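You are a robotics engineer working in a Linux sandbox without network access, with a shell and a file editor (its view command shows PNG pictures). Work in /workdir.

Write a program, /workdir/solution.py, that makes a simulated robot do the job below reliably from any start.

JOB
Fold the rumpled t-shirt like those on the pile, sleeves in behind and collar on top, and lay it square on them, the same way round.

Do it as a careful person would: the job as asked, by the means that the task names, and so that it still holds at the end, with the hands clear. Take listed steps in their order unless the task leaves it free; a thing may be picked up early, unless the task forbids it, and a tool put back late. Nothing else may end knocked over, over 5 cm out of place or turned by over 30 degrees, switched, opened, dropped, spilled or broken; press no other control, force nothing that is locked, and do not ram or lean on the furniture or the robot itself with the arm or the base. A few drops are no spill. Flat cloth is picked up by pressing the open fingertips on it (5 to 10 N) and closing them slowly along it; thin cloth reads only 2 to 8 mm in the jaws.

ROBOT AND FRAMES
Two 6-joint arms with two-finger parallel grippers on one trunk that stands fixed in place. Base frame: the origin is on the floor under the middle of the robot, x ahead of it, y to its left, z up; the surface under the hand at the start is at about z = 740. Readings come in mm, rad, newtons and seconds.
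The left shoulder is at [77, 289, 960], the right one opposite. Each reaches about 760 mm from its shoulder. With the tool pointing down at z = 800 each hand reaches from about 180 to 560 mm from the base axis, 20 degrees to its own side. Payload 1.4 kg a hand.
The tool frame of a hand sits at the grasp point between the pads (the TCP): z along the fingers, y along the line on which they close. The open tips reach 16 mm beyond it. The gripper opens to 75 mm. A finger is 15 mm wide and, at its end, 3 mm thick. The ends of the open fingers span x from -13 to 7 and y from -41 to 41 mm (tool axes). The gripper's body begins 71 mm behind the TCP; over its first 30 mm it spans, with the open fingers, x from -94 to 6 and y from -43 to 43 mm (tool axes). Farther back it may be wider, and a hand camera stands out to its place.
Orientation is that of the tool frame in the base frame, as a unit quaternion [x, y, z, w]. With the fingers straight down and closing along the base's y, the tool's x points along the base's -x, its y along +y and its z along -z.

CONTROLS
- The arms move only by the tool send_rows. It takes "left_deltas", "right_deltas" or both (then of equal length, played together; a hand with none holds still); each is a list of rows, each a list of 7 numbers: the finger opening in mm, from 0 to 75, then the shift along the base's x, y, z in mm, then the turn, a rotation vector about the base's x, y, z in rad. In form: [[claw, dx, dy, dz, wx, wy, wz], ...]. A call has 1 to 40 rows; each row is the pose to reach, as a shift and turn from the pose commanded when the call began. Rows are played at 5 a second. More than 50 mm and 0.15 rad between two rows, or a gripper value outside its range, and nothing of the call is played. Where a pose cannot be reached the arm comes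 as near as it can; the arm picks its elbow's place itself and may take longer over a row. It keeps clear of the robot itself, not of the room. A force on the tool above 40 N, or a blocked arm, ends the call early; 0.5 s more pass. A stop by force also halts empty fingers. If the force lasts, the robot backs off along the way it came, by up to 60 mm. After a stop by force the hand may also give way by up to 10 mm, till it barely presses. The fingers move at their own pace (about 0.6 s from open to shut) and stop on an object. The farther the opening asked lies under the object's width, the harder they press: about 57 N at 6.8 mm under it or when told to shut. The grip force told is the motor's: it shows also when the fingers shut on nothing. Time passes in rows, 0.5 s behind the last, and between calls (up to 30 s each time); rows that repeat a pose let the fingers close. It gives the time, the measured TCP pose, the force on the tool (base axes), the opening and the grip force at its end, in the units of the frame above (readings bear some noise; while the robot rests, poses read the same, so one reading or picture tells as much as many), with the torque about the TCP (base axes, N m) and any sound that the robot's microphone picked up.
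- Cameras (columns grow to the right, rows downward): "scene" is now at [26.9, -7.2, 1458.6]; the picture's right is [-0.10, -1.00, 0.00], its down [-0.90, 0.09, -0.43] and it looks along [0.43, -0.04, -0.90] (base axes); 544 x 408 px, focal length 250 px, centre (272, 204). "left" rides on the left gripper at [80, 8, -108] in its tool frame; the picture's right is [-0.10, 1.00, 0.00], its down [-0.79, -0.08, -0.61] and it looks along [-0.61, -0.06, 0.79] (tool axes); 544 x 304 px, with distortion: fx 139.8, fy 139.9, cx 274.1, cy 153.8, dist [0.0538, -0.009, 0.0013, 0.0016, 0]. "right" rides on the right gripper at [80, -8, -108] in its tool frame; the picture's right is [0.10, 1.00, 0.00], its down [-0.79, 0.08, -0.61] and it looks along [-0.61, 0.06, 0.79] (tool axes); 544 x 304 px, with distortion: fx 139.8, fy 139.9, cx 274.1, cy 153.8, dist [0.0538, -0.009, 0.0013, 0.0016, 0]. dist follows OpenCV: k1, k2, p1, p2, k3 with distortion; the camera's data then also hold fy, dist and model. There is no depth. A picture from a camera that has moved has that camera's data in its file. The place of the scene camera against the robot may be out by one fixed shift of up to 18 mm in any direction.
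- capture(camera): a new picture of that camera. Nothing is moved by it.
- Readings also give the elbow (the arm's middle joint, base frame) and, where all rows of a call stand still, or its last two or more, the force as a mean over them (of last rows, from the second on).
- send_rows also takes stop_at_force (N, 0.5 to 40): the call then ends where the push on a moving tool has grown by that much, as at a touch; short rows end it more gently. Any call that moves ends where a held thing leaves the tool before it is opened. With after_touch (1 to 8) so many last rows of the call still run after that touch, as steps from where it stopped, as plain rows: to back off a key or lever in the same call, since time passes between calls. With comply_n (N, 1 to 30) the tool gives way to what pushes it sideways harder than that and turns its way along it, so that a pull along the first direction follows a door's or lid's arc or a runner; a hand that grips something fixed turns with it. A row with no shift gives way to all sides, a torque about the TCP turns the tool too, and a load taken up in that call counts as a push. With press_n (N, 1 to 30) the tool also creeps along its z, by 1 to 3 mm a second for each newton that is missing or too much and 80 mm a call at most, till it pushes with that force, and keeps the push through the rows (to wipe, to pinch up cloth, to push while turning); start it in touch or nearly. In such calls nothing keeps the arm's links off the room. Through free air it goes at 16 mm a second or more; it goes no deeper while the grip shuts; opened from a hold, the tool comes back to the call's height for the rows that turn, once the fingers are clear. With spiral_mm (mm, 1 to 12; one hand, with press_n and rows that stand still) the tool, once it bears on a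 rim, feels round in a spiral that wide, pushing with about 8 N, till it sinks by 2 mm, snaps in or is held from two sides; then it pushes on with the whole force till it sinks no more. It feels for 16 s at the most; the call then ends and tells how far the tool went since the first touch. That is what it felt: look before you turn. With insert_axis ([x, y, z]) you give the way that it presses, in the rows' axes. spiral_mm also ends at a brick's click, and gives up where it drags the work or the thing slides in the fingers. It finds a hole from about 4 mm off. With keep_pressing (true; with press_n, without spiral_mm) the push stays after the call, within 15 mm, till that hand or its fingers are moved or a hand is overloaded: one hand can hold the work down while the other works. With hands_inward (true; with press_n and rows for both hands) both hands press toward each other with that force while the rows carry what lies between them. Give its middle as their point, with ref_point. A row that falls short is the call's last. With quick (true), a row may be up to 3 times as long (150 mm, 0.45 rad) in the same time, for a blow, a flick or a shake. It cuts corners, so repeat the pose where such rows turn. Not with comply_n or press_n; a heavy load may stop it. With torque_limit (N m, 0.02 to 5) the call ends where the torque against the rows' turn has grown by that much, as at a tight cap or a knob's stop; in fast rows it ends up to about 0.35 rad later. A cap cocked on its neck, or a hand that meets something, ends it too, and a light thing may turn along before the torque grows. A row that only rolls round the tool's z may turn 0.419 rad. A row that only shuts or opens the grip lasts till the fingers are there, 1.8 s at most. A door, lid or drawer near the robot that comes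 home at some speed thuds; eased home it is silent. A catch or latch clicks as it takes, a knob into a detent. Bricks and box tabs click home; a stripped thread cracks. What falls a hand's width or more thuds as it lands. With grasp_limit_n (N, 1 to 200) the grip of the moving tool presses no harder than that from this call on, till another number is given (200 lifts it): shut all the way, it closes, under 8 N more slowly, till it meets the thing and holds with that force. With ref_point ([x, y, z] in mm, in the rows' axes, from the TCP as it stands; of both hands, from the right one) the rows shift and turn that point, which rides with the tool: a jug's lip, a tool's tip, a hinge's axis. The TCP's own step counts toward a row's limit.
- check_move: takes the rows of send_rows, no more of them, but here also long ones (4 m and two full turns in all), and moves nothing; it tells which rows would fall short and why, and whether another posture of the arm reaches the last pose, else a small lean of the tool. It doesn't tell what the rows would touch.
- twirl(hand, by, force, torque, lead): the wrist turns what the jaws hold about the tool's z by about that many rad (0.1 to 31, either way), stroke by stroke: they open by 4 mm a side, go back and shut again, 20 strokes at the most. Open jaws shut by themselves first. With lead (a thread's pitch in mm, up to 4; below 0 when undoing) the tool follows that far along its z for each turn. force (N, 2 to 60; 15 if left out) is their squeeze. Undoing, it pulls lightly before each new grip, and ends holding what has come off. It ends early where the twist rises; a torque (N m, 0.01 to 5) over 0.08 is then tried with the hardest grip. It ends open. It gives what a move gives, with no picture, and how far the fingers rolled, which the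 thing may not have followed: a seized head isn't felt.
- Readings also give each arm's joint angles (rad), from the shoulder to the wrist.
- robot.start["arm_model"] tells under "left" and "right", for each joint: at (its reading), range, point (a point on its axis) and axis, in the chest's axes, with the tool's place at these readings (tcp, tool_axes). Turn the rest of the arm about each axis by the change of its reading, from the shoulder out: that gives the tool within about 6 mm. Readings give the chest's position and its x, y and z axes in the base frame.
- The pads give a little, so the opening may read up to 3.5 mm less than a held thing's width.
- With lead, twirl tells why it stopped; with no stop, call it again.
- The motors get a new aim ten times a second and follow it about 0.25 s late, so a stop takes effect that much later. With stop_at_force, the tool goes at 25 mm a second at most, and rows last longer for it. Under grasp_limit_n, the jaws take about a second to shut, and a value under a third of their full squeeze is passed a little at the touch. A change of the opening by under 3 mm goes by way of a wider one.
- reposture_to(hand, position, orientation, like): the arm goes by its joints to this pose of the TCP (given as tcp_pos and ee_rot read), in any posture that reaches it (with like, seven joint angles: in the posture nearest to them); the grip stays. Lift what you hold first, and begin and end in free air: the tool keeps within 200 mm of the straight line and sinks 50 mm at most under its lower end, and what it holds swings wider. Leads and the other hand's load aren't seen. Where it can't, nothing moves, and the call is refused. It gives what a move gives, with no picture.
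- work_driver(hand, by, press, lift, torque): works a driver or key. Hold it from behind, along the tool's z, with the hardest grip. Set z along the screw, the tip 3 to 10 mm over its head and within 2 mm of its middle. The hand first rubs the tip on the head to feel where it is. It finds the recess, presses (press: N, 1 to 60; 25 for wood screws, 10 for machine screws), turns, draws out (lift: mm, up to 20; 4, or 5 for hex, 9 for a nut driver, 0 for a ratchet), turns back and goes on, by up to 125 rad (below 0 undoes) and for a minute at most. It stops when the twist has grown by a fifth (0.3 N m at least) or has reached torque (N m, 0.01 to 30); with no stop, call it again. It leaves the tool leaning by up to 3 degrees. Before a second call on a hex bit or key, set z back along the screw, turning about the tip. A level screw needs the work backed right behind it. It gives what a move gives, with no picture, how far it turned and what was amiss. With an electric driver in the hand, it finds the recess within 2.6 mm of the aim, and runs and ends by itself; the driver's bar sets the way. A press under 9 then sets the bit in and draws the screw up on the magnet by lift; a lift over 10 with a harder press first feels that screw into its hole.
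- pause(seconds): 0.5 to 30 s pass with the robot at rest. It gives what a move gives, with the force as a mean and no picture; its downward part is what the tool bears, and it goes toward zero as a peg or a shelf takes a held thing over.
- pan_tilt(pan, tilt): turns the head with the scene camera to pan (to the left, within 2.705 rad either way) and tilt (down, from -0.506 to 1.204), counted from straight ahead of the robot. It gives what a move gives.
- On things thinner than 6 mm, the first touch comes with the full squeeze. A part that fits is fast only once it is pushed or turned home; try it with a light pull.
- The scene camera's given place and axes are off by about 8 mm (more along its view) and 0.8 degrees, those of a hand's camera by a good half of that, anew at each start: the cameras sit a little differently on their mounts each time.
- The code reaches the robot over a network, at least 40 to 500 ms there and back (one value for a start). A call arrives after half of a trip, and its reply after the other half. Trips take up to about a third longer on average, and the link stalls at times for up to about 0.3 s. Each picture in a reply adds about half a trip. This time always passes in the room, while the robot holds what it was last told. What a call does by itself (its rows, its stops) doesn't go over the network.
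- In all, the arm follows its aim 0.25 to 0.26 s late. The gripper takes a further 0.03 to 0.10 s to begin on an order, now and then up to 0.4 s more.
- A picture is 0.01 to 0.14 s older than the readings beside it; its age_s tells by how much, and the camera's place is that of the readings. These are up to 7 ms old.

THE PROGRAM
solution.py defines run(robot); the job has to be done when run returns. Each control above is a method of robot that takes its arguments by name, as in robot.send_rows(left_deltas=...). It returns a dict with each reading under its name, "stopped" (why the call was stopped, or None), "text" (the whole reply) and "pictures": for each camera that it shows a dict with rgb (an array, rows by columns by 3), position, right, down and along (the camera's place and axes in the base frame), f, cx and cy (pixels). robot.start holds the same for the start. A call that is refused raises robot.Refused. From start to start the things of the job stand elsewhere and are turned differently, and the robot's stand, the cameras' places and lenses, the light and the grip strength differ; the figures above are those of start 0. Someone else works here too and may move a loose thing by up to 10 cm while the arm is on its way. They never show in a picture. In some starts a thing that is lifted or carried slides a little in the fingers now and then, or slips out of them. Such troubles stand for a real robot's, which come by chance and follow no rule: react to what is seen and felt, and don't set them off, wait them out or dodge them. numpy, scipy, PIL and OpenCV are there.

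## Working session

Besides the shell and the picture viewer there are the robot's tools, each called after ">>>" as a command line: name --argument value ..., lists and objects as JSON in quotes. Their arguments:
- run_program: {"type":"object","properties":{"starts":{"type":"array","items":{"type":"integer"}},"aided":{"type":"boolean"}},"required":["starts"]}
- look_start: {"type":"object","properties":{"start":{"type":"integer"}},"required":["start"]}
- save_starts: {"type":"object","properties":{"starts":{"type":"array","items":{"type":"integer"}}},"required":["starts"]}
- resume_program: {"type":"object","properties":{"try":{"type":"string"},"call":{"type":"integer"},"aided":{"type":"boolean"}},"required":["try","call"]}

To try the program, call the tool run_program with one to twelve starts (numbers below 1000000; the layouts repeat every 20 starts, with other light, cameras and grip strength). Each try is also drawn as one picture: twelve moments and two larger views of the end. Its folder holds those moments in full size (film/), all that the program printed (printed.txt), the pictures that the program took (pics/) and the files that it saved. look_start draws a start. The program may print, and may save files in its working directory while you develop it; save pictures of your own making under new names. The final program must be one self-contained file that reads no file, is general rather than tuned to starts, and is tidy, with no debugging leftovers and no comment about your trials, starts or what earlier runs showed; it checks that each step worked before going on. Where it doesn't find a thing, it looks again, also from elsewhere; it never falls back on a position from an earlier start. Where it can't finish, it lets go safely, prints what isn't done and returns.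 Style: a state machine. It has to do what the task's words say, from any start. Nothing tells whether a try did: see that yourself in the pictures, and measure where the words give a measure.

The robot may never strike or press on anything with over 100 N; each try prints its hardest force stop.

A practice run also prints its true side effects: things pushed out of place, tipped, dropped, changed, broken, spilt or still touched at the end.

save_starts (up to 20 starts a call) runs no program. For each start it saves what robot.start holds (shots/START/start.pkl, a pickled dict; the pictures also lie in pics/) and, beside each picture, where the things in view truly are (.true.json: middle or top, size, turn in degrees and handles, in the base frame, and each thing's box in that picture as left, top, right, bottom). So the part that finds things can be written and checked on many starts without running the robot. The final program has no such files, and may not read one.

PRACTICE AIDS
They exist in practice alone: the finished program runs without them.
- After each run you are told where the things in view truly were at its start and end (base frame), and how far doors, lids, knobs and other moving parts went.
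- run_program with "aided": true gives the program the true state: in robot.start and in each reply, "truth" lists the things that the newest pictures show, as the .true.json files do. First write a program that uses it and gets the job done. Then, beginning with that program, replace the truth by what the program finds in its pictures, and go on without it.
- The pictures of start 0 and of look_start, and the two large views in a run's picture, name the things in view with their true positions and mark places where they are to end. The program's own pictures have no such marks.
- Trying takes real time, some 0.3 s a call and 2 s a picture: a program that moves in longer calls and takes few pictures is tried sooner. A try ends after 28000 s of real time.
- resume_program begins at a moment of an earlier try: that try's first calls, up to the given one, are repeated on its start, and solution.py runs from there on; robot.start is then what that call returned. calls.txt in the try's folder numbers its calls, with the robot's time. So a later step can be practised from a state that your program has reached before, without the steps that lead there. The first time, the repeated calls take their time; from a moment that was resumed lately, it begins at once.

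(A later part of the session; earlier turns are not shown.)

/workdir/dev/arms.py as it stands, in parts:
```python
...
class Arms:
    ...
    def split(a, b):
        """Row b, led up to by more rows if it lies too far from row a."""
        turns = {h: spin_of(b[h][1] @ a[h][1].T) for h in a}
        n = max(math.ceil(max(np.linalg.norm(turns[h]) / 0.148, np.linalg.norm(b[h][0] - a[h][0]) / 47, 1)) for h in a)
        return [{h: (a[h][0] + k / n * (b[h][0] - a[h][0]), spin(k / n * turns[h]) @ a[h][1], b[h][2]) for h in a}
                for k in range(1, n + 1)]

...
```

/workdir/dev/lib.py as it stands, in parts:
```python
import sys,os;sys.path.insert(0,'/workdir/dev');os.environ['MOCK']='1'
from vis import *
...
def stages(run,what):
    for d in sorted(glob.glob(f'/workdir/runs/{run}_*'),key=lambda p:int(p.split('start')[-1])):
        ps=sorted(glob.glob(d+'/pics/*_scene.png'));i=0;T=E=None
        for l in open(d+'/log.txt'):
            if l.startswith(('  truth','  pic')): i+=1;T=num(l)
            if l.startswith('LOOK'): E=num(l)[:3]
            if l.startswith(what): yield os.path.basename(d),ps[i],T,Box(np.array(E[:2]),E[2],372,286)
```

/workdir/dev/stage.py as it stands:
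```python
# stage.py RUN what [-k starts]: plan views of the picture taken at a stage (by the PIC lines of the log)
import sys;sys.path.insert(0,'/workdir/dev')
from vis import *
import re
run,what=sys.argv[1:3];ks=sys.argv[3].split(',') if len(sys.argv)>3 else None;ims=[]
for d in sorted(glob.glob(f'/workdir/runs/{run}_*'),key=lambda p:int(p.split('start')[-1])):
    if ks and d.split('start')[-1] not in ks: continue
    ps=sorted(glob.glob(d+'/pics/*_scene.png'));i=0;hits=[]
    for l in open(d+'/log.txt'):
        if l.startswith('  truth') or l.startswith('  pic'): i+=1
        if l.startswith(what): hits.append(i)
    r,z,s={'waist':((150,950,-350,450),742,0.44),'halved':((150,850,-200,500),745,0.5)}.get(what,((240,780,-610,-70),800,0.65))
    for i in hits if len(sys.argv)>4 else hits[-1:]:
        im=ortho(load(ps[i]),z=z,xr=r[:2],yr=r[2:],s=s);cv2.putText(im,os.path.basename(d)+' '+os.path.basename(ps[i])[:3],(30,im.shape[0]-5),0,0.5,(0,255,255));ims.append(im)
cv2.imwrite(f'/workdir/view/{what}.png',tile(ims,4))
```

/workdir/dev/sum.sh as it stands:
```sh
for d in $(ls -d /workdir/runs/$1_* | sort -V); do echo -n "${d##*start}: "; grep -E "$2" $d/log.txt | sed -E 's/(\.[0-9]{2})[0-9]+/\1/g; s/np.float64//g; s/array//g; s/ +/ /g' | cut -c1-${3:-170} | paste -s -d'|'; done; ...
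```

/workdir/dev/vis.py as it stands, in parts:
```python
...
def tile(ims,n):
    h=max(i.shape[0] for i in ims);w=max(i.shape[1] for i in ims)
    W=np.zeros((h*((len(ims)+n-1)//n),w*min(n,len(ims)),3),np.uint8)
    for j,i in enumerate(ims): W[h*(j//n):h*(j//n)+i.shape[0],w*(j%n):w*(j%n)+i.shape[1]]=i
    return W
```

```bash
cd /workdir && sh dev/sum.sh 024 "VAR|FAIL|NOTE|^waist|^halved|PACKET|FINAL" 170; python3 dev/stage.py 024 FINAL;python3 dev/stage.py 024 halved
```

```text
40: VAR 19 {'twist': 0.1, 'iron': 10}|waist [231.2 13. ] 0.02 1.9 {'left': 228.0, 'right': 231.0} 269 [431.1 -1.3]|halved [455. 359.1] -1.32 stray 0.8 print 151 collar [377.1 8. ] -0.1 6.8 chest 225 seams [235.0, 249.0]|PACKET Packet(far=([14.5, 0.7]), beyond=([-27.5, 17.7, -8.7, 4. ]), creases=8.69, shift=([7.3, 6.9])) with [-168.5 16. ] [7. 7.]|PACKET Packet(far=([9.5, 6.1]), beyond=([-28.7, 13.2, -5.9, 4. ]), creases=8.14, shift=([-0.2, 5.1])) with [-168.5 16. ] [-3.1 8.6]|FINAL Packet(far=([ 0.6, -1.1]), beyond=([-19.2, 3.4, -9.3, 11.7]), creases=10.14, shift=([ 5.9, -16.1]))
41: VAR 5 {'twist': 0.1, 'iron': 0}|waist [242. -4.] 0.05 1.4 {'left': 215.0, 'right': 238.0} 254 [402.7 -10.7]|halved [455.8 321.2] -1.33 stray 1.2 print 137 collar [346.3 26. ] -0.2 8.1 chest 209 seams [231.0, 239.0]|PACKET Packet(far=([-3.9, -5.3]), beyond=([-42.4, 1.4, -9.7, -0.4]), creases=6.33, shift=([-6.8, 1.6])) with [-153.1 16. ] [7. 7.]|FINAL Packet(far=([-3.1, -4.8]), beyond=([-43.1, 1.8, -9. , -0.2]), creases=6.21, shift=([-9.1, -0.9]))
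42: VAR 1 {'twist': 0.1, 'iron': 0}|waist [258.5 5. ] -0.01 2.7 {'left': 217.0, 'right': 222.0} 273 [439.1 -25.3]|halved [431.3 323.8] -1.29 stray 1.0 print 166 collar [375.1 -20. ] 0.07 3.0 chest 208 seams [242.0, 217.0]|PACKET Packet(far=([-2.8, 4.6]), beyond=([-28.7, 5.6, -12.3, 12.8]), creases=9.66, shift=([ -4.3, -10. ])) with [-167.6 16. ] [7. 7.]|FINAL Packet(far=([-0.9, 4.5]), beyond=([-28.7, 5.1, 1.8, 18.3]), creases=10.21, shift=([ -4.9, -15.3]))
43: VAR 12 {'twist': 0, 'iron': 0}|waist [259. 7.] 0.06 4.0 {'left': 208.0, 'right': 224.0} 259 [412.7 -30.4]|halved [429.4 344.4] -1.39 stray 1.5 print 159 collar [376.9 12. ] -0.11 6.1 chest 217 seams [215.0, 233.0]|PACKET Packet(far=([-9.3, 2.8]), beyond=([-14.3, 4. , 9.6, 16.3]), creases=12.47, shift=([19.9, 1.2])) with [-168.4 16. ] [7. 7.]|FINAL Packet(far=([-7.8, 2.8]), beyond=([-14.3, 3.6, 12. , 26.2]), creases=13.50, shift=([20.2, -4. ]))
44: VAR 3 {'twist': 0.1, 'iron': 10}|waist [256.1 -10. ] -0.0 2.5 {'left': 224.0, 'right': 245.0} 269 [432.1 -22. ]|halved [475.9 339.1] -1.38 stray 1.1 print 160 collar [380.6 0. ] -0.04 5.6 chest 220 seams [233.0, 249.0]| NOTE ['stopped in row 16 (left hand): the held thing left the tool; the commanded pose is now the measured one']|PACKET Packet(far=([3.3, 9.6]), beyond=([-11.6, 10.8, -9.8, 2.3]), creases=4.67, shift=([14.5, 7.3])) with [-170.3 16. ] [7. 7.]|FINAL Packet(far=([3.2, 9.1]), beyond=([-12.3, 10.5, -6.7, 4.4]), creases=4.54, shift=([14.4, 1.4]))
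45: VAR 19 {'twist': 0.1, 'iron': 10}|waist [238.2 6. ] 0.05 2.1 {'left': 218.0, 'right': 234.0} 261 [416.1 -19.6]|halved [437.4 347.1] -1.32 stray 1.2 print 150 collar [363.2 14. ] -0.12 5.2 chest 213 seams [231.0, 243.0]|PACKET Packet(far=([-8.4, -2.9]), beyond=([-25.9, -0.6, -9. , 0.7]), creases=12.06, shift=([ 3.1, -1.9])) with [-161.6 16. ] [7. 7.]|FINAL Packet(far=([-12.4, -4.7]), beyond=([-23.2, -3.6, -8.8, 4.3]), creases=12.67, shift=([ 6.4, -5.2]))
46: VAR 4 {'twist': 0, 'iron': 0}|waist [279. -10.] 0.03 1.4 {'left': 229.0, 'right': 222.0} 260 [413.2 5.6]|halved [472.7 317.3] -1.3 stray 0.8 print 155 collar [371.3 18. ] -0.14 7.5 chest 215 seams [239.0, 252.0]|PACKET Packet(far=([ 4.9, -3.6]), beyond=([-15.1, 7.7, -6.8, 0.8]), creases=3.61, shift=([20.1, -3.6])) with [-165.6 16. ] [7. 7.]|FINAL Packet(far=([ 4.9, -3.6]), beyond=([-13.9, 7. , -6.5, -0.4]), creases=3.45, shift=([19.7, -2.8]))
47: VAR 3 {'twist': 0.1, 'iron': 10}|waist [240.5 -21. ] 0.04 2.6 {'left': 231.0, 'right': 249.0} 266 [425.6 -10.8]|halved [468. 323.7] -1.31 stray 0.9 print 153 collar [369.3 18. ] -0.15 4.5 chest 215 seams [241.0, 260.0]|PACKET Packet(far=([11.2, 12. ]), beyond=([-2.1, 17.1, -8.3, 6.3]), creases=12.14, shift=([27.9, 0.3])) with [-164.6 16. ] [7. 7.]|PACKET Packet(far=([11.4, 13.1]), beyond=([-1.9, 16.8, -8.8, 6.3]), creases=10.14, shift=([25.5, -7.1])) with [-164.6 16.9] [-0.9 0.7]|FINAL Packet(far=([10.3, 10.3]), beyond=([-0.7, 14.5, -3.4, 8.3]), creases=11.84, shift=([ 28.7, -15.6]))
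48: VAR 14 {'twist': 0, 'iron': 10}|waist [266.8 13. ] -0.0 3.1 {'left': 218.0, 'right': 239.0} 269 [432.9 -19.7]|halved [491.7 357.9] -1.33 stray 2.1 print 136 collar [342.9 14. ] -0.15 4.1 chest 206 seams [244.0, 260.0]|PACKET Packet(far=([ 9.4, 18.6]), beyond=([26.7, 27.4, -7.8, 1.2]), creases=8.71, shift=([ 32.6, -10.2])) with [-151.4 16. ] [7. 7.]|PACKET Packet(far=([ 8.3, 16.6]), beyond=([21.8, 17.6, -8.1, 1. ]), creases=11.94, shift=([34.4, -3.1])) with [-151.4 16. ] [ 0.4 -3.9]|PACKET Packet(far=([ 3.1, 14.3]), beyond=([15.7, 15.7, -8.4, 1.2]), creases=10.82, shift=([31.7, -3.8])) with [-151.4 16. ] [ -5.4 -13.4]|FINAL Packet(far=([ 2.4, 13.6]), beyond=([-4.7, 15.3, -2.5, 1.7]), creases=15.19, shift=([ 32.1, -14.6]))
49: VAR 12 {'twist': 0, 'iron': 0}|waist [269.5 26. ] -0.01 2.1 {'left': 211.0, 'right': 234.0} 261 [415.3 -28.9]|halved [462.1 335.6] -1.38 stray 1.2 print 142 collar [346.4 30. ] -0.17 3.9 chest 203 seams [245.0, 249.0]| NOTE ['stopped in row 17 (right hand): the held thing left the tool; the commanded pose is now the measured one']|PACKET Packet(far=([-13.8, 1.1]), beyond=([ 19.6, 2.8, -13.8, 1.1]), creases=10.24, shift=([26. , 7.1])) with [-153.2 16. ] [7. 7.]|PACKET Packet(far=([-11.8, 5.3]), beyond=([ 10.9, 5.8, -13.8, 1.9]), creases=12.81, shift=([27.6, 3.3])) with [-153.2 16. ] [16.7 8.3]|FINAL Packet(far=([-12. , 6.7]), beyond=([ 9.7, 7.3, -5.6, 18. ]), creases=13.53, shift=([29.4, -1.7]))
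50: VAR 10 {'twist': 0, 'iron': 10}|waist [253.5 64. ] 0.02 2.1 {'left': 213.0, 'right': 232.0} 259 [411.6 1.9]|halved [457.6 322.2] -1.26 stray 0.7 print 141 collar [356.9 22. ] -0.1 6.0 chest 215 seams [221.0, 252.0]|PACKET Packet(far=([ 3.3, -2.7]), beyond=([-40.3, 4.7, -6.4, -2.5]), creases=6.98, shift=([-15.9, -4.1])) with [-158.5 16. ] [7. 7.]|FINAL Packet(far=([-1.5, -4.2]), beyond=([-35.8, -0.5, -7.4, 0.7]), creases=6.91, shift=([-13.1, -6.6]))| NOTE ['stopped in row 18 (right hand): the force on the tool passed its limit at 40 N (the readings are from after the stop); the commanded pose is now the measured one'
51: VAR 5 {'twist': 0.1, 'iron': 0}|waist [253.8 11. ] 0.06 2.7 {'left': 209.0, 'right': 258.0} 260 [414.7 -35. ]|halved [443.1 360. ] -1.34 stray 1.2 print 155 collar [368.2 14. ] -0.14 5.0 chest 213 seams [245.0, 252.0]|PACKET Packet(far=([7.1, 4.5]), beyond=([-5.9, 12.8, -9.3, 3.4]), creases=10.55, shift=([25.3, 4.4])) with [-164.1 16. ] [7. 7.]|FINAL Packet(far=([7.6, 4. ]), beyond=([-11.1, 12.5, -3.9, 5.1]), creases=11.71, shift=([26.6, -2.2]))
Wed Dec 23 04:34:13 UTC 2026
```

View /workdir/view/FINAL.png

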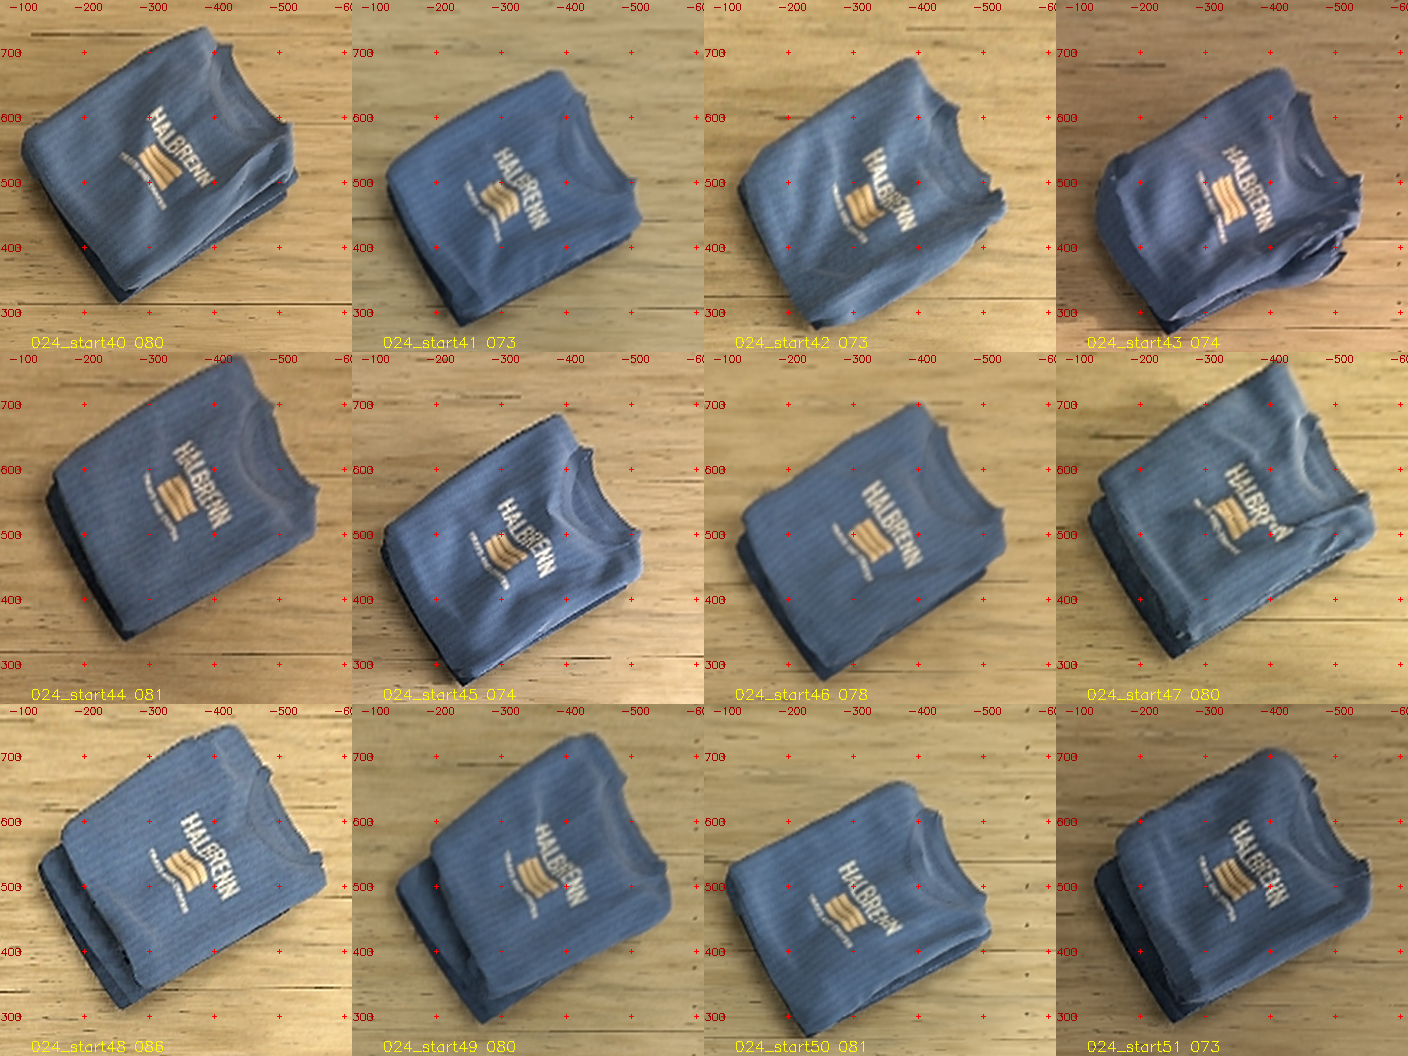

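View /workdir/view/halved.png

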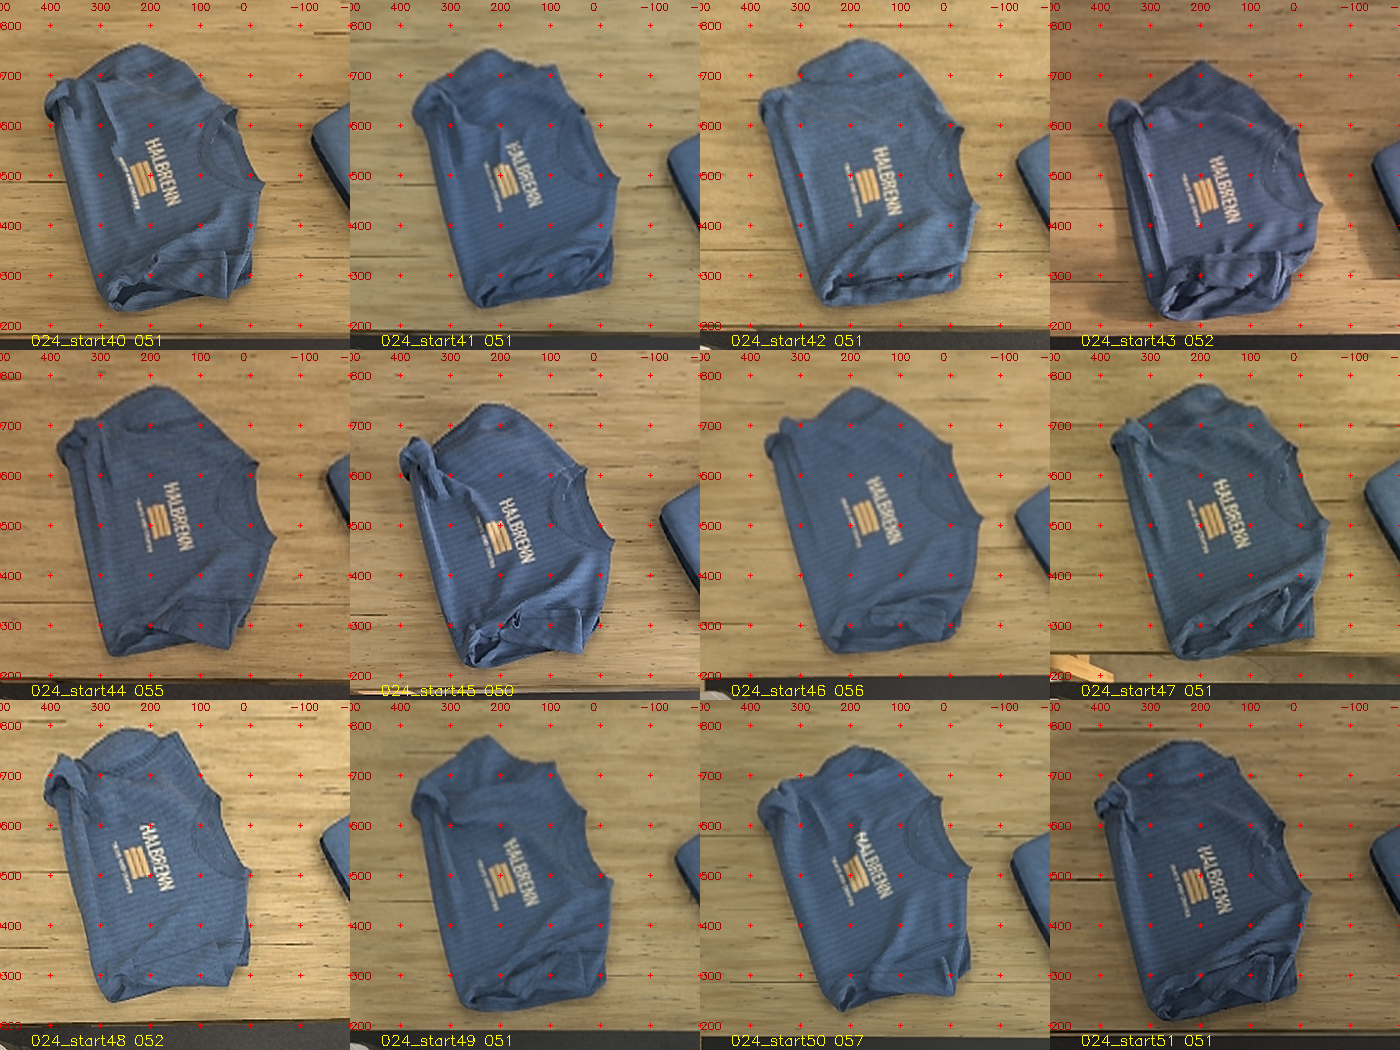

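```bash
cd /workdir && for k in $(seq 40 51); do echo -n "$k: "; grep -E "^up|^laid" runs/024_start$k/log.txt | sed -E 's/^(up|laid) (.).*open ([0-9.]+).*/\1\2 \3/; s/up//; s/laid/L/' | paste -s -d' '; done; for k in $(seq 40 51); do echo -n "$k: "; sed -n '/^halved/,$p' runs/024_start$k/log.txt | grep -E "reg|^closed" | sed -E 's/err \[0 0 0\]//; s/open.*//; s/ +/ /g' | paste -s -d'|'; done; for k in $(seq 40 51); do echo -n "$k: "; sed -n '/^FINAL/,$p' runs/024_start$k/log.txt | grep -E "STROKE|STACK" | sed -E 's/ +/ /g; s/([0-9]{2})\.[0-9]?/\1/g' | paste -s -d'|'; done; grep -h moved runs/024*/log.txt | sort | uniq -c; grep -A3 NOTE runs/024_start50/log.txt | cut -c1-100
```

```text
40: l 2.9 r 4.0 l 3.2 r 3.2 l 4.0 r 5.5 Ll 3.2 Lr 4.9 Ll 3.2 Lr 4.6
41: l 2.9 r 3.6 l 3.6 r 2.9 l 3.8 r 5.8 Ll 3.6 Lr 5.3
42: l 2.8 r 4.1 l 3.9 r 3.9 l 3.5 r 5.5 Ll 3.5 Lr 5.3
43: l 3.4 r 3.4 l 3.4 r 3.8 l 4.9 r 5.7 Ll 4.2 Lr 5.3
44: l 1.7 r 3.2 l 3.4 l 3.6 r 3.0 l 5.1 r 8.2 Ll 4.8 Lr 5.5
45: l 2.9 r 3.9 l 3.1 r 3.4 l 4.7 r 6.2 Ll 3.9 Lr 6.0
46: l 1.7 r 3.7 l 2.7 l 3.4 r 3.1 l 4.4 r 4.1 Ll 4.1 Lr 3.7
47: l 3.0 r 3.0 l 3.0 r 3.8 l 2.2 r 6.8 Ll 2.2 Lr 5.8 Ll 2.2 Lr 5.2
48: l 3.0 r 2.9 l 3.4 r 3.4 l 5.4 r 6.2 Ll 5.1 Lr 5.1 Ll 5.1 Lr 5.0 Ll 5.0 Lr 4.8
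49: l 2.6 r 3.5 l 3.4 r 3.2 l 3.0 r 5.6 Ll 2.9 Lr 5.2 Ll 2.9 Lr 4.9
50: l 2.7 r 3.4 l 4.0 r 2.7 l 3.6 r 5.9 Ll 3.4 Lr 5.2
51: l 3.2 r 3.7 l 3.0 r 3.2 l 7.2 r 5.8 Ll 4.6 Lr 5.5
40:  reg l [-7.4 20.9] [-7.4 20.9] 0.0| reg r [-8.1 11. ] [-0.2 5.4] 1.0|closed l [342 273 743] F [-4 0 12] |closed r [403 61 746] F [ 2 0 14] 
41:  reg l [-5.9 -3.6] [-0.2 -3.7] 1.0| reg r [-11.4 -6.4] [ -6.4 -10.1] 1.0|closed l [341 264 745] F [-3 1 15] |closed r [417 40 744] F [ 1 -1 11] 
42:  reg l [-0.8 5.4] [-0.8 5.4] 0.0| reg r [ 2.9 -3.9] [ 0. -4.2] 1.0|closed l [324 253 751] F [ 0 2 12] |closed r [369 29 742] F [-1 -2 14] 
43:  reg l [-6.9 6.3] [ 7.1 12.8] 0.67| reg r [-0.5 4.7] [2.1 7.4] 1.0|closed l [318 286 748] F [-1 2 11] |closed r [350 44 742] F [-3 -4 12] 
44:  reg l [-1. 0.6] [8.6 4.9] 0.96| reg r [ 0.5 -4.9] [ 5.5 -3.2] 1.0|closed l [337 277 750] F [-1 1 3] |closed r [393 52 744] F [3 2 2] 
45:  reg l [-15.5 7. ] [-15.5 9.8] 1.0| reg r [-14.1 4. ] [-19.5 0.1] 0.66|closed l [326 275 747] F [-3 0 12] |closed r [402 50 745] F [ 1 -1 12] 
46:  reg l [ 11.2 -10.8] [ 18.2 -14.3] 0.87| reg r [ 11.7 -10.3] [ -0.2 -20.2] 0.62|closed l [333 269 747] F [-2 0 10] |closed r [421 39 742] F [ 4 0 15] 
47:  reg l [ 2.5 -18.9] [ 3.8 -22.8] 0.94| reg r [ 3.8 -26.3] [ -5.5 -28.6] 0.56|closed l [336 279 743] F [ 0 1 11] |closed r [421 55 745] F [-2 -3 11] 
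48:  reg l [13.9 18.1] [18.1 17.1] 0.83| reg r [22.6 11.6] [23.1 16.7] 1.0|closed l [348 280 750] F [-1 0 13] |closed r [414 50 740] F [ 1 0 13] 
49:  reg l [-3.3 9.4] [ 9.2 16.7] 0.91| reg r [4.9 5. ] [11.3 9.1] 1.0|closed l [331 267 756] F [-2 0 4] |closed r [386 35 744] F [-3 -3 2] 
50:  reg l [ -3.1 -16.1] [ 3.3 -13.3] 0.98| reg r [-10.8 -20.9] [ -9.1 -23.3] 1.0|closed l [339 261 740] F [-4 3 28] |closed r [445 52 748] F [ 5 0 13] 
51:  reg l [-3.3 24.8] [-3.3 24.8] 0.0| reg r [ 0.7 15. ] [ 3.5 20.3] 1.0|closed l [315 274 747] F [ 0 2 12] |closed r [376 44 743] F [-1 -3 12] 
40: STROKE 1 -124 0.25 202 -> [ 500 -524] -0.06|STACK [ 505 -513] 0.03 333 264 home [ 497 -526 ] -0.06
41: STROKE 1 -119 0.26 230 -> [ 428 -552] -0.08|STACK [ 434 -527] 0.0 314 267 home [ 428 -552] -0.08
42: STROKE 1 -121 0.2 223 -> [ 437 -549 ] 0.05|STACK [ 441 -549] 0.06 335 297 home [ 437 -549] 0.05
43: STROKE 1 -107 -0.03 170 -> [ 392 -486] -0.06|STACK [ 410 -500] -0.13 350 282 home [ 392 -486] -0.06
44: STROKE 1 -130 0.3 193 -> [ 509 -544] -0.18|STACK [ 505 -532] 0.02 344 283 home [ 505 -545] -0.19
45: STROKE 1 -135 0.17 214 -> [ 450 -526] 0.23|STACK [ 460 -520] 0.31 340 271 home [ 451 -526] 0.23
46: STROKE 1 -106 0.13 213 -> [ 437 -534] 0.03|STACK [ 439 -527 ] 0.09 343 264 home [ 437 -535] 0.02
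47: STROKE 1 -127 0.29 196 -> [ 491 -526] -0.15|STACK [ 498 -536 ] 0.01 360 288 home [ 488 -527] -0.15
48: STROKE 1 -133 0.27 196 -> [ 492 -538] -0.05|STACK [ 498 -539] 0.05 357 275 home [ 490 -539] -0.06
49: STROKE 1 -131 0.09 131 -> [ 462 -473] -0.13|STACK [ 466 -468] -0.02 348 265 home [ 462 -473] -0.14
50: STROKE 1 -126 -0.1 127 -> [ 408 -424] -0.13|STACK [ 426 -426] -0.09 318 265 home [ 407 -423] -0.13
51: STROKE 1 -131 0.24 206 -> [ 464 -543] -0.0|STACK [ 471 -544 ] 0.11 348 281 home [ 463 -543] -0.01
     36   moved 0.0
  NOTE ['stopped in row 18 (right hand): the force on the tool passed its limit at 40 N (the reading
stop l [ 230  560 1009] err [-3  7 -9] F [0 0 0] open 75.0 0.1
stop r [ 594 -121  752] err [0 0 0] F [5 2 3] open 0.0 43.2
push0 r [ 594 -121  752] err [0 0 0] F [5 2 3] open 0.0 43.2
```

```bash
cd /workdir && cat > dev/hands.py <<'E'
# hands.py RUN cam index [starts]: the index-th (from the end) picture of a hand camera
import sys;sys.path.insert(0,'/workdir/dev')
from vis import *
run,cam,i=sys.argv[1:4];ks=sys.argv[4].split(',') if len(sys.argv)>4 else None;ims=[]
for d in sorted(glob.glob(f'/workdir/runs/{run}_*'),key=lambda p:int(p.split('start')[-1])):
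    if ks and d.split('start')[-1] not in ks: continue
    p=sorted(glob.glob(d+f'/pics/*_{cam}.png'))[int(i)];im=cv2.imread(p)[:250,72:472].copy() if cam!='scene' else cv2.imread(p)[30:330,120:520].copy()
    cv2.putText(im,os.path.basename(d),(5,15),0,0.5,(0,255,255));ims.append(im)
cv2.imwrite('/workdir/view/hands.png',tile(ims,4))
E
python3 dev/hands.py 024 right -1
```

```text
(no output)
```

View /workdir/view/hands.png

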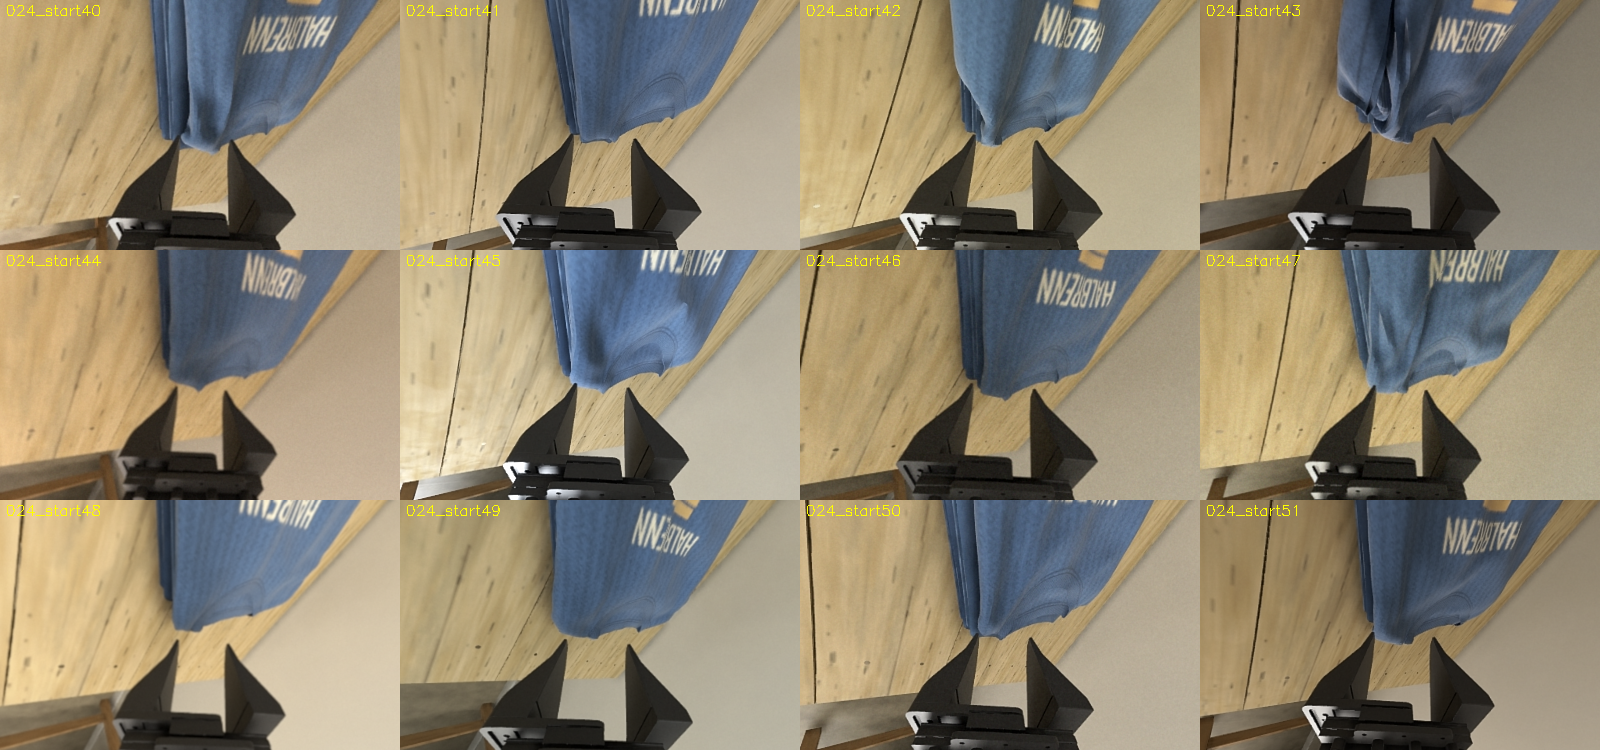

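```bash
cd /workdir && python3 dev/stage.py 024 waist; sh dev/sum.sh 024 "hang span" | paste -s; for k in $(seq 40 51); do echo -n "$k: "; sed -n '/^waist/,/hang span/p' runs/024_start$k/log.txt | grep -E "reg|^closed|^hang [lr]" | sed -E 's/err \[0 0 0\]//; s/open.*//; s/ +/ /g' | paste -s -d'|'; done
```

```text
40: hang span 396.71	41: hang span 396.60	42: hang span 386.35	43: hang span 380.50	44: hang span 406.78	45: hang span 406.68	46: hang span 400.67	47: hang span 407.83	48: hang span 407.35	49: hang span 399.20	50: hang span 394.65	51: hang span 395.02	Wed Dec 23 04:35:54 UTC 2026
40:  reg l [-6.8 20.2] [ 1.3 28.3] 1.0| reg r [-9.5 9.3] [-10.3 6.4] 0.94|closed l [493 188 740] F [-2 0 9] |closed r [ 510 -192 738] F [-3 0 8] |hang l [ 671 -89 1180] err [ 0 0 -13] F [-8 4 -1] |hang r [ 294 -214 1180] err [ 7 -2 -2] F [2 1 0] 
41:  reg l [-7.5 -3.7] [-14.2 -5.6] 1.0| reg r [-14.4 -5.9] [-22.8 -8.8] 1.0|closed l [499 200 740] F [ 6 -2 11] |closed r [ 530 -190 740] F [-7 0 8] |hang l [ 671 -89 1180] err [ 0 3 -13] F [-7 5 -1] |hang r [ 294 -214 1180] err [ 6 -4 -6] F [ 2 0 -3] 
42:  reg l [-1.6 4.8] [-5.2 6.2] 1.0| reg r [ 1.3 -6.4] [ 7.7 -16.8] 1.0|closed l [534 183 740] F [-2 0 8] |closed r [ 516 -173 741] F [0 2 9] |hang l [ 661 -92 1180] err [-4 -3 -6] F [-6 1 0] |hang r [ 294 -214 1180] err [12 -6 0] F [ 4 2 -2] 
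43:  reg l [-7.1 7.2] [-6.8 9.2] 1.0| reg r [-0.2 4.1] [18.6 0.1] 1.0|closed l [515 191 740] F [-7 0 6] |closed r [ 508 -174 741] F [-7 0 8] |hang l [ 664 -130 1180] err [-3 -3 -5] F [-10 5 0] |hang r [ 293 -214 1180] err [ 9 -5 0] F [ 3 1 -3] 
44:  reg l [-1. -0.8] [-2.3 2.6] 1.0| reg r [-0.3 -7.6] [ 2.4 -9.3] 1.0|closed l [523 181 740] F [ 6 -2 10] |closed r [ 521 -214 740] F [ 5 2 10] |hang l [ 680 -85 1180] err [ 0 3 -10] F [-10 4 -2] |hang r [ 294 -214 1180] err [10 -1 -2] F [ 3 0 -1] 
45:  reg l [-15.8 7.9] [-21.2 8.9] 1.0| reg r [-14.9 4.5] [-8.4 6.2] 0.94|closed l [510 199 740] F [ 0 -1 8] |closed r [ 518 -193 739] F [5 2 9] |hang l [ 680 -85 1180] err [ 0 0 -11] F [ 0 -2 1] |hang r [ 294 -214 1180] err [ 7 -1 -2] F [ 2 0 -3] 
46:  reg l [ 11. -10.2] [ 9.9 -11.2] 1.0| reg r [ 11.6 -10. ] [ 10. -17.1] 1.0|closed l [522 209 741] F [ 6 -3 10] |closed r [ 530 -178 741] F [2 1 9] |hang l [ 668 -126 1180] err [-2 -1 -9] F [-7 3 0] |hang r [ 277 -214 1180] err [ 8 -5 -1] F [2 1 2] 
47:  reg l [ 3.4 -19.3] [ 0.3 -16.8] 1.0| reg r [ 3.3 -28.3] [ 6.4 -34.3] 1.0|closed l [495 206 740] F [ 0 -2 8] |closed r [ 506 -190 740] F [-5 0 9] |hang l [ 681 -85 1180] err [ 0 2 -12] F [-4 0 0] |hang r [ 294 -214 1180] err [ 6 -2 -3] F [ 3 1 -4] 
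48:  reg l [14.7 17.4] [14. 21.9] 1.0| reg r [23.8 8. ] [21.8 9.5] 1.0|closed l [521 177 740] F [ 6 -2 10] |closed r [ 509 -207 741] F [ 5 1 10] |hang l [ 669 -124 1180] err [ 0 -1 -6] F [-9 3 0] |hang r [ 271 -214 1180] err [ 9 -4 0] F [ 3 -1 0] 
49:  reg l [-4.2 9.4] [-4.9 8.7] 1.0| reg r [4.7 2.6] [6.9 1.2] 1.0|closed l [536 198 742] F [-6 0 8] |closed r [ 519 -186 741] F [-7 -1 8] |hang l [ 667 -126 1180] err [-6 -6 -3] F [-9 3 1] |hang r [ 278 -214 1180] err [10 -7 -1] F [5 2 0] 
50:  reg l [ -3.5 -16.1] [ -3. -16.2] 1.0| reg r [-12.7 -20.7] [-15.3 -25.4] 1.0|closed l [509 271 740] F [-4 0 8] |closed r [ 530 -107 744] F [-3 0 9] |hang l [ 666 -127 1180] err [ 0 3 -11] F [-8 6 -1] |hang r [ 281 -214 1180] err [ 3 -5 -5] F [ 0 -1 -3] 
51:  reg l [-2.9 24.3] [-2.9 24.3] 0.0| reg r [-0.1 12.3] [ 1.3 11.2] 1.0|closed l [505 182 740] F [-2 0 7] |closed r [ 521 -199 741] F [-8 0 8] |hang l [ 669 -89 1180] err [ 1 1 -11] F [-9 4 -3] |hang r [ 294 -214 1180] err [ 7 0 -2] F [ 3 0 -3] 
```

View /workdir/view/waist.png

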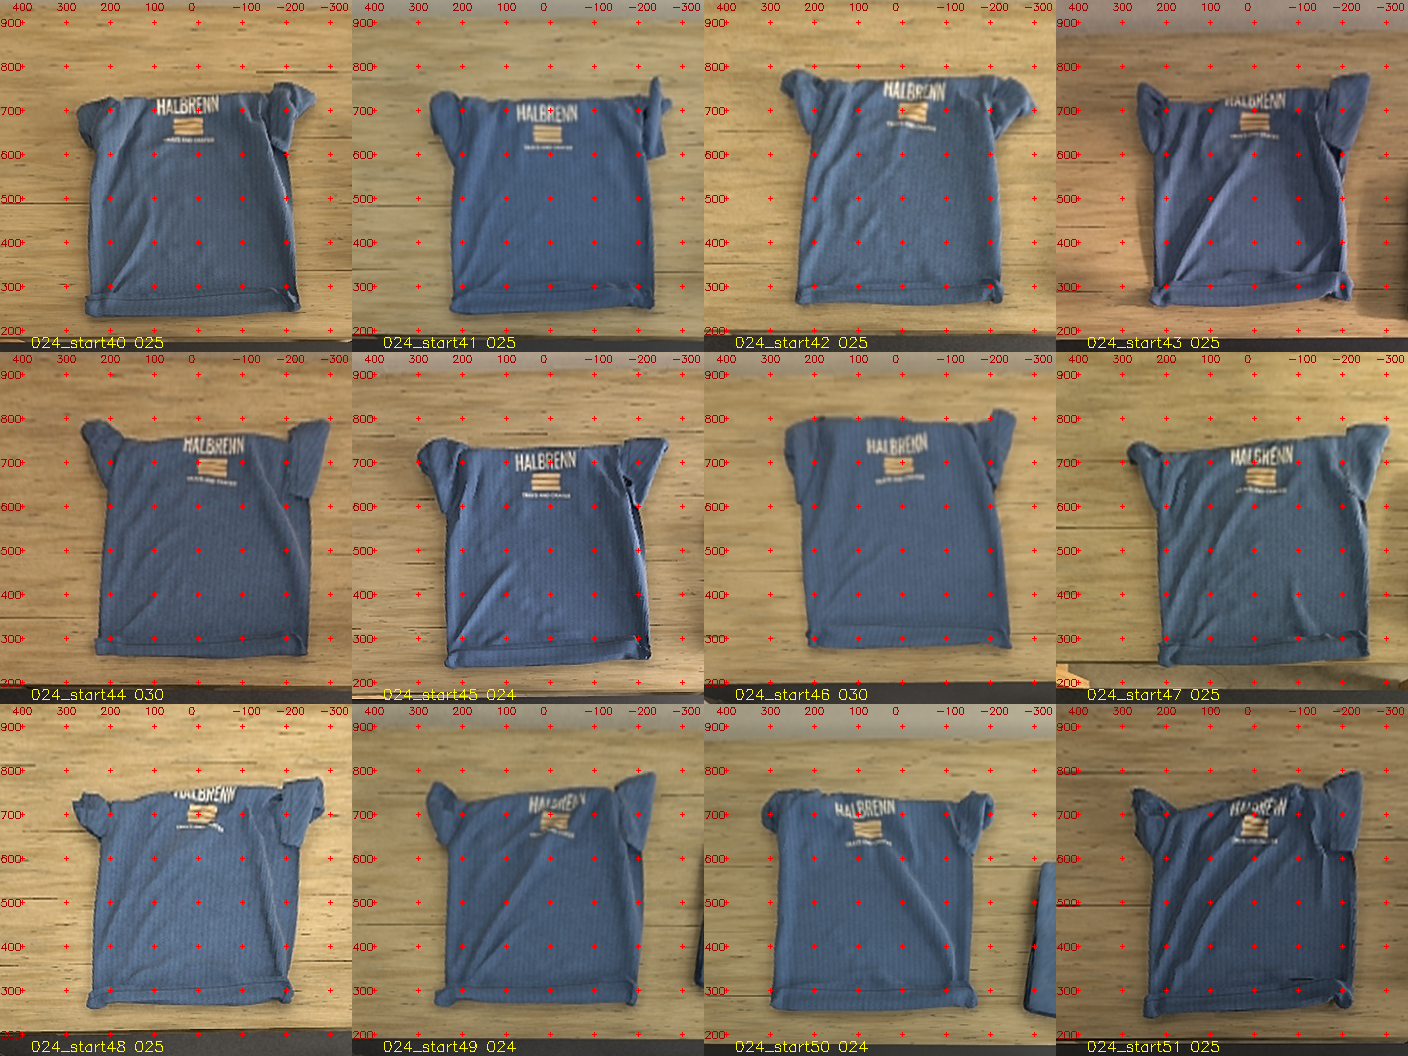

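```bash
cd /workdir && python3 dev/stage.py 024 PACKET; python3 dev/stage.py 024 lifted 40,43,44,50
```

```text
(no output)
```

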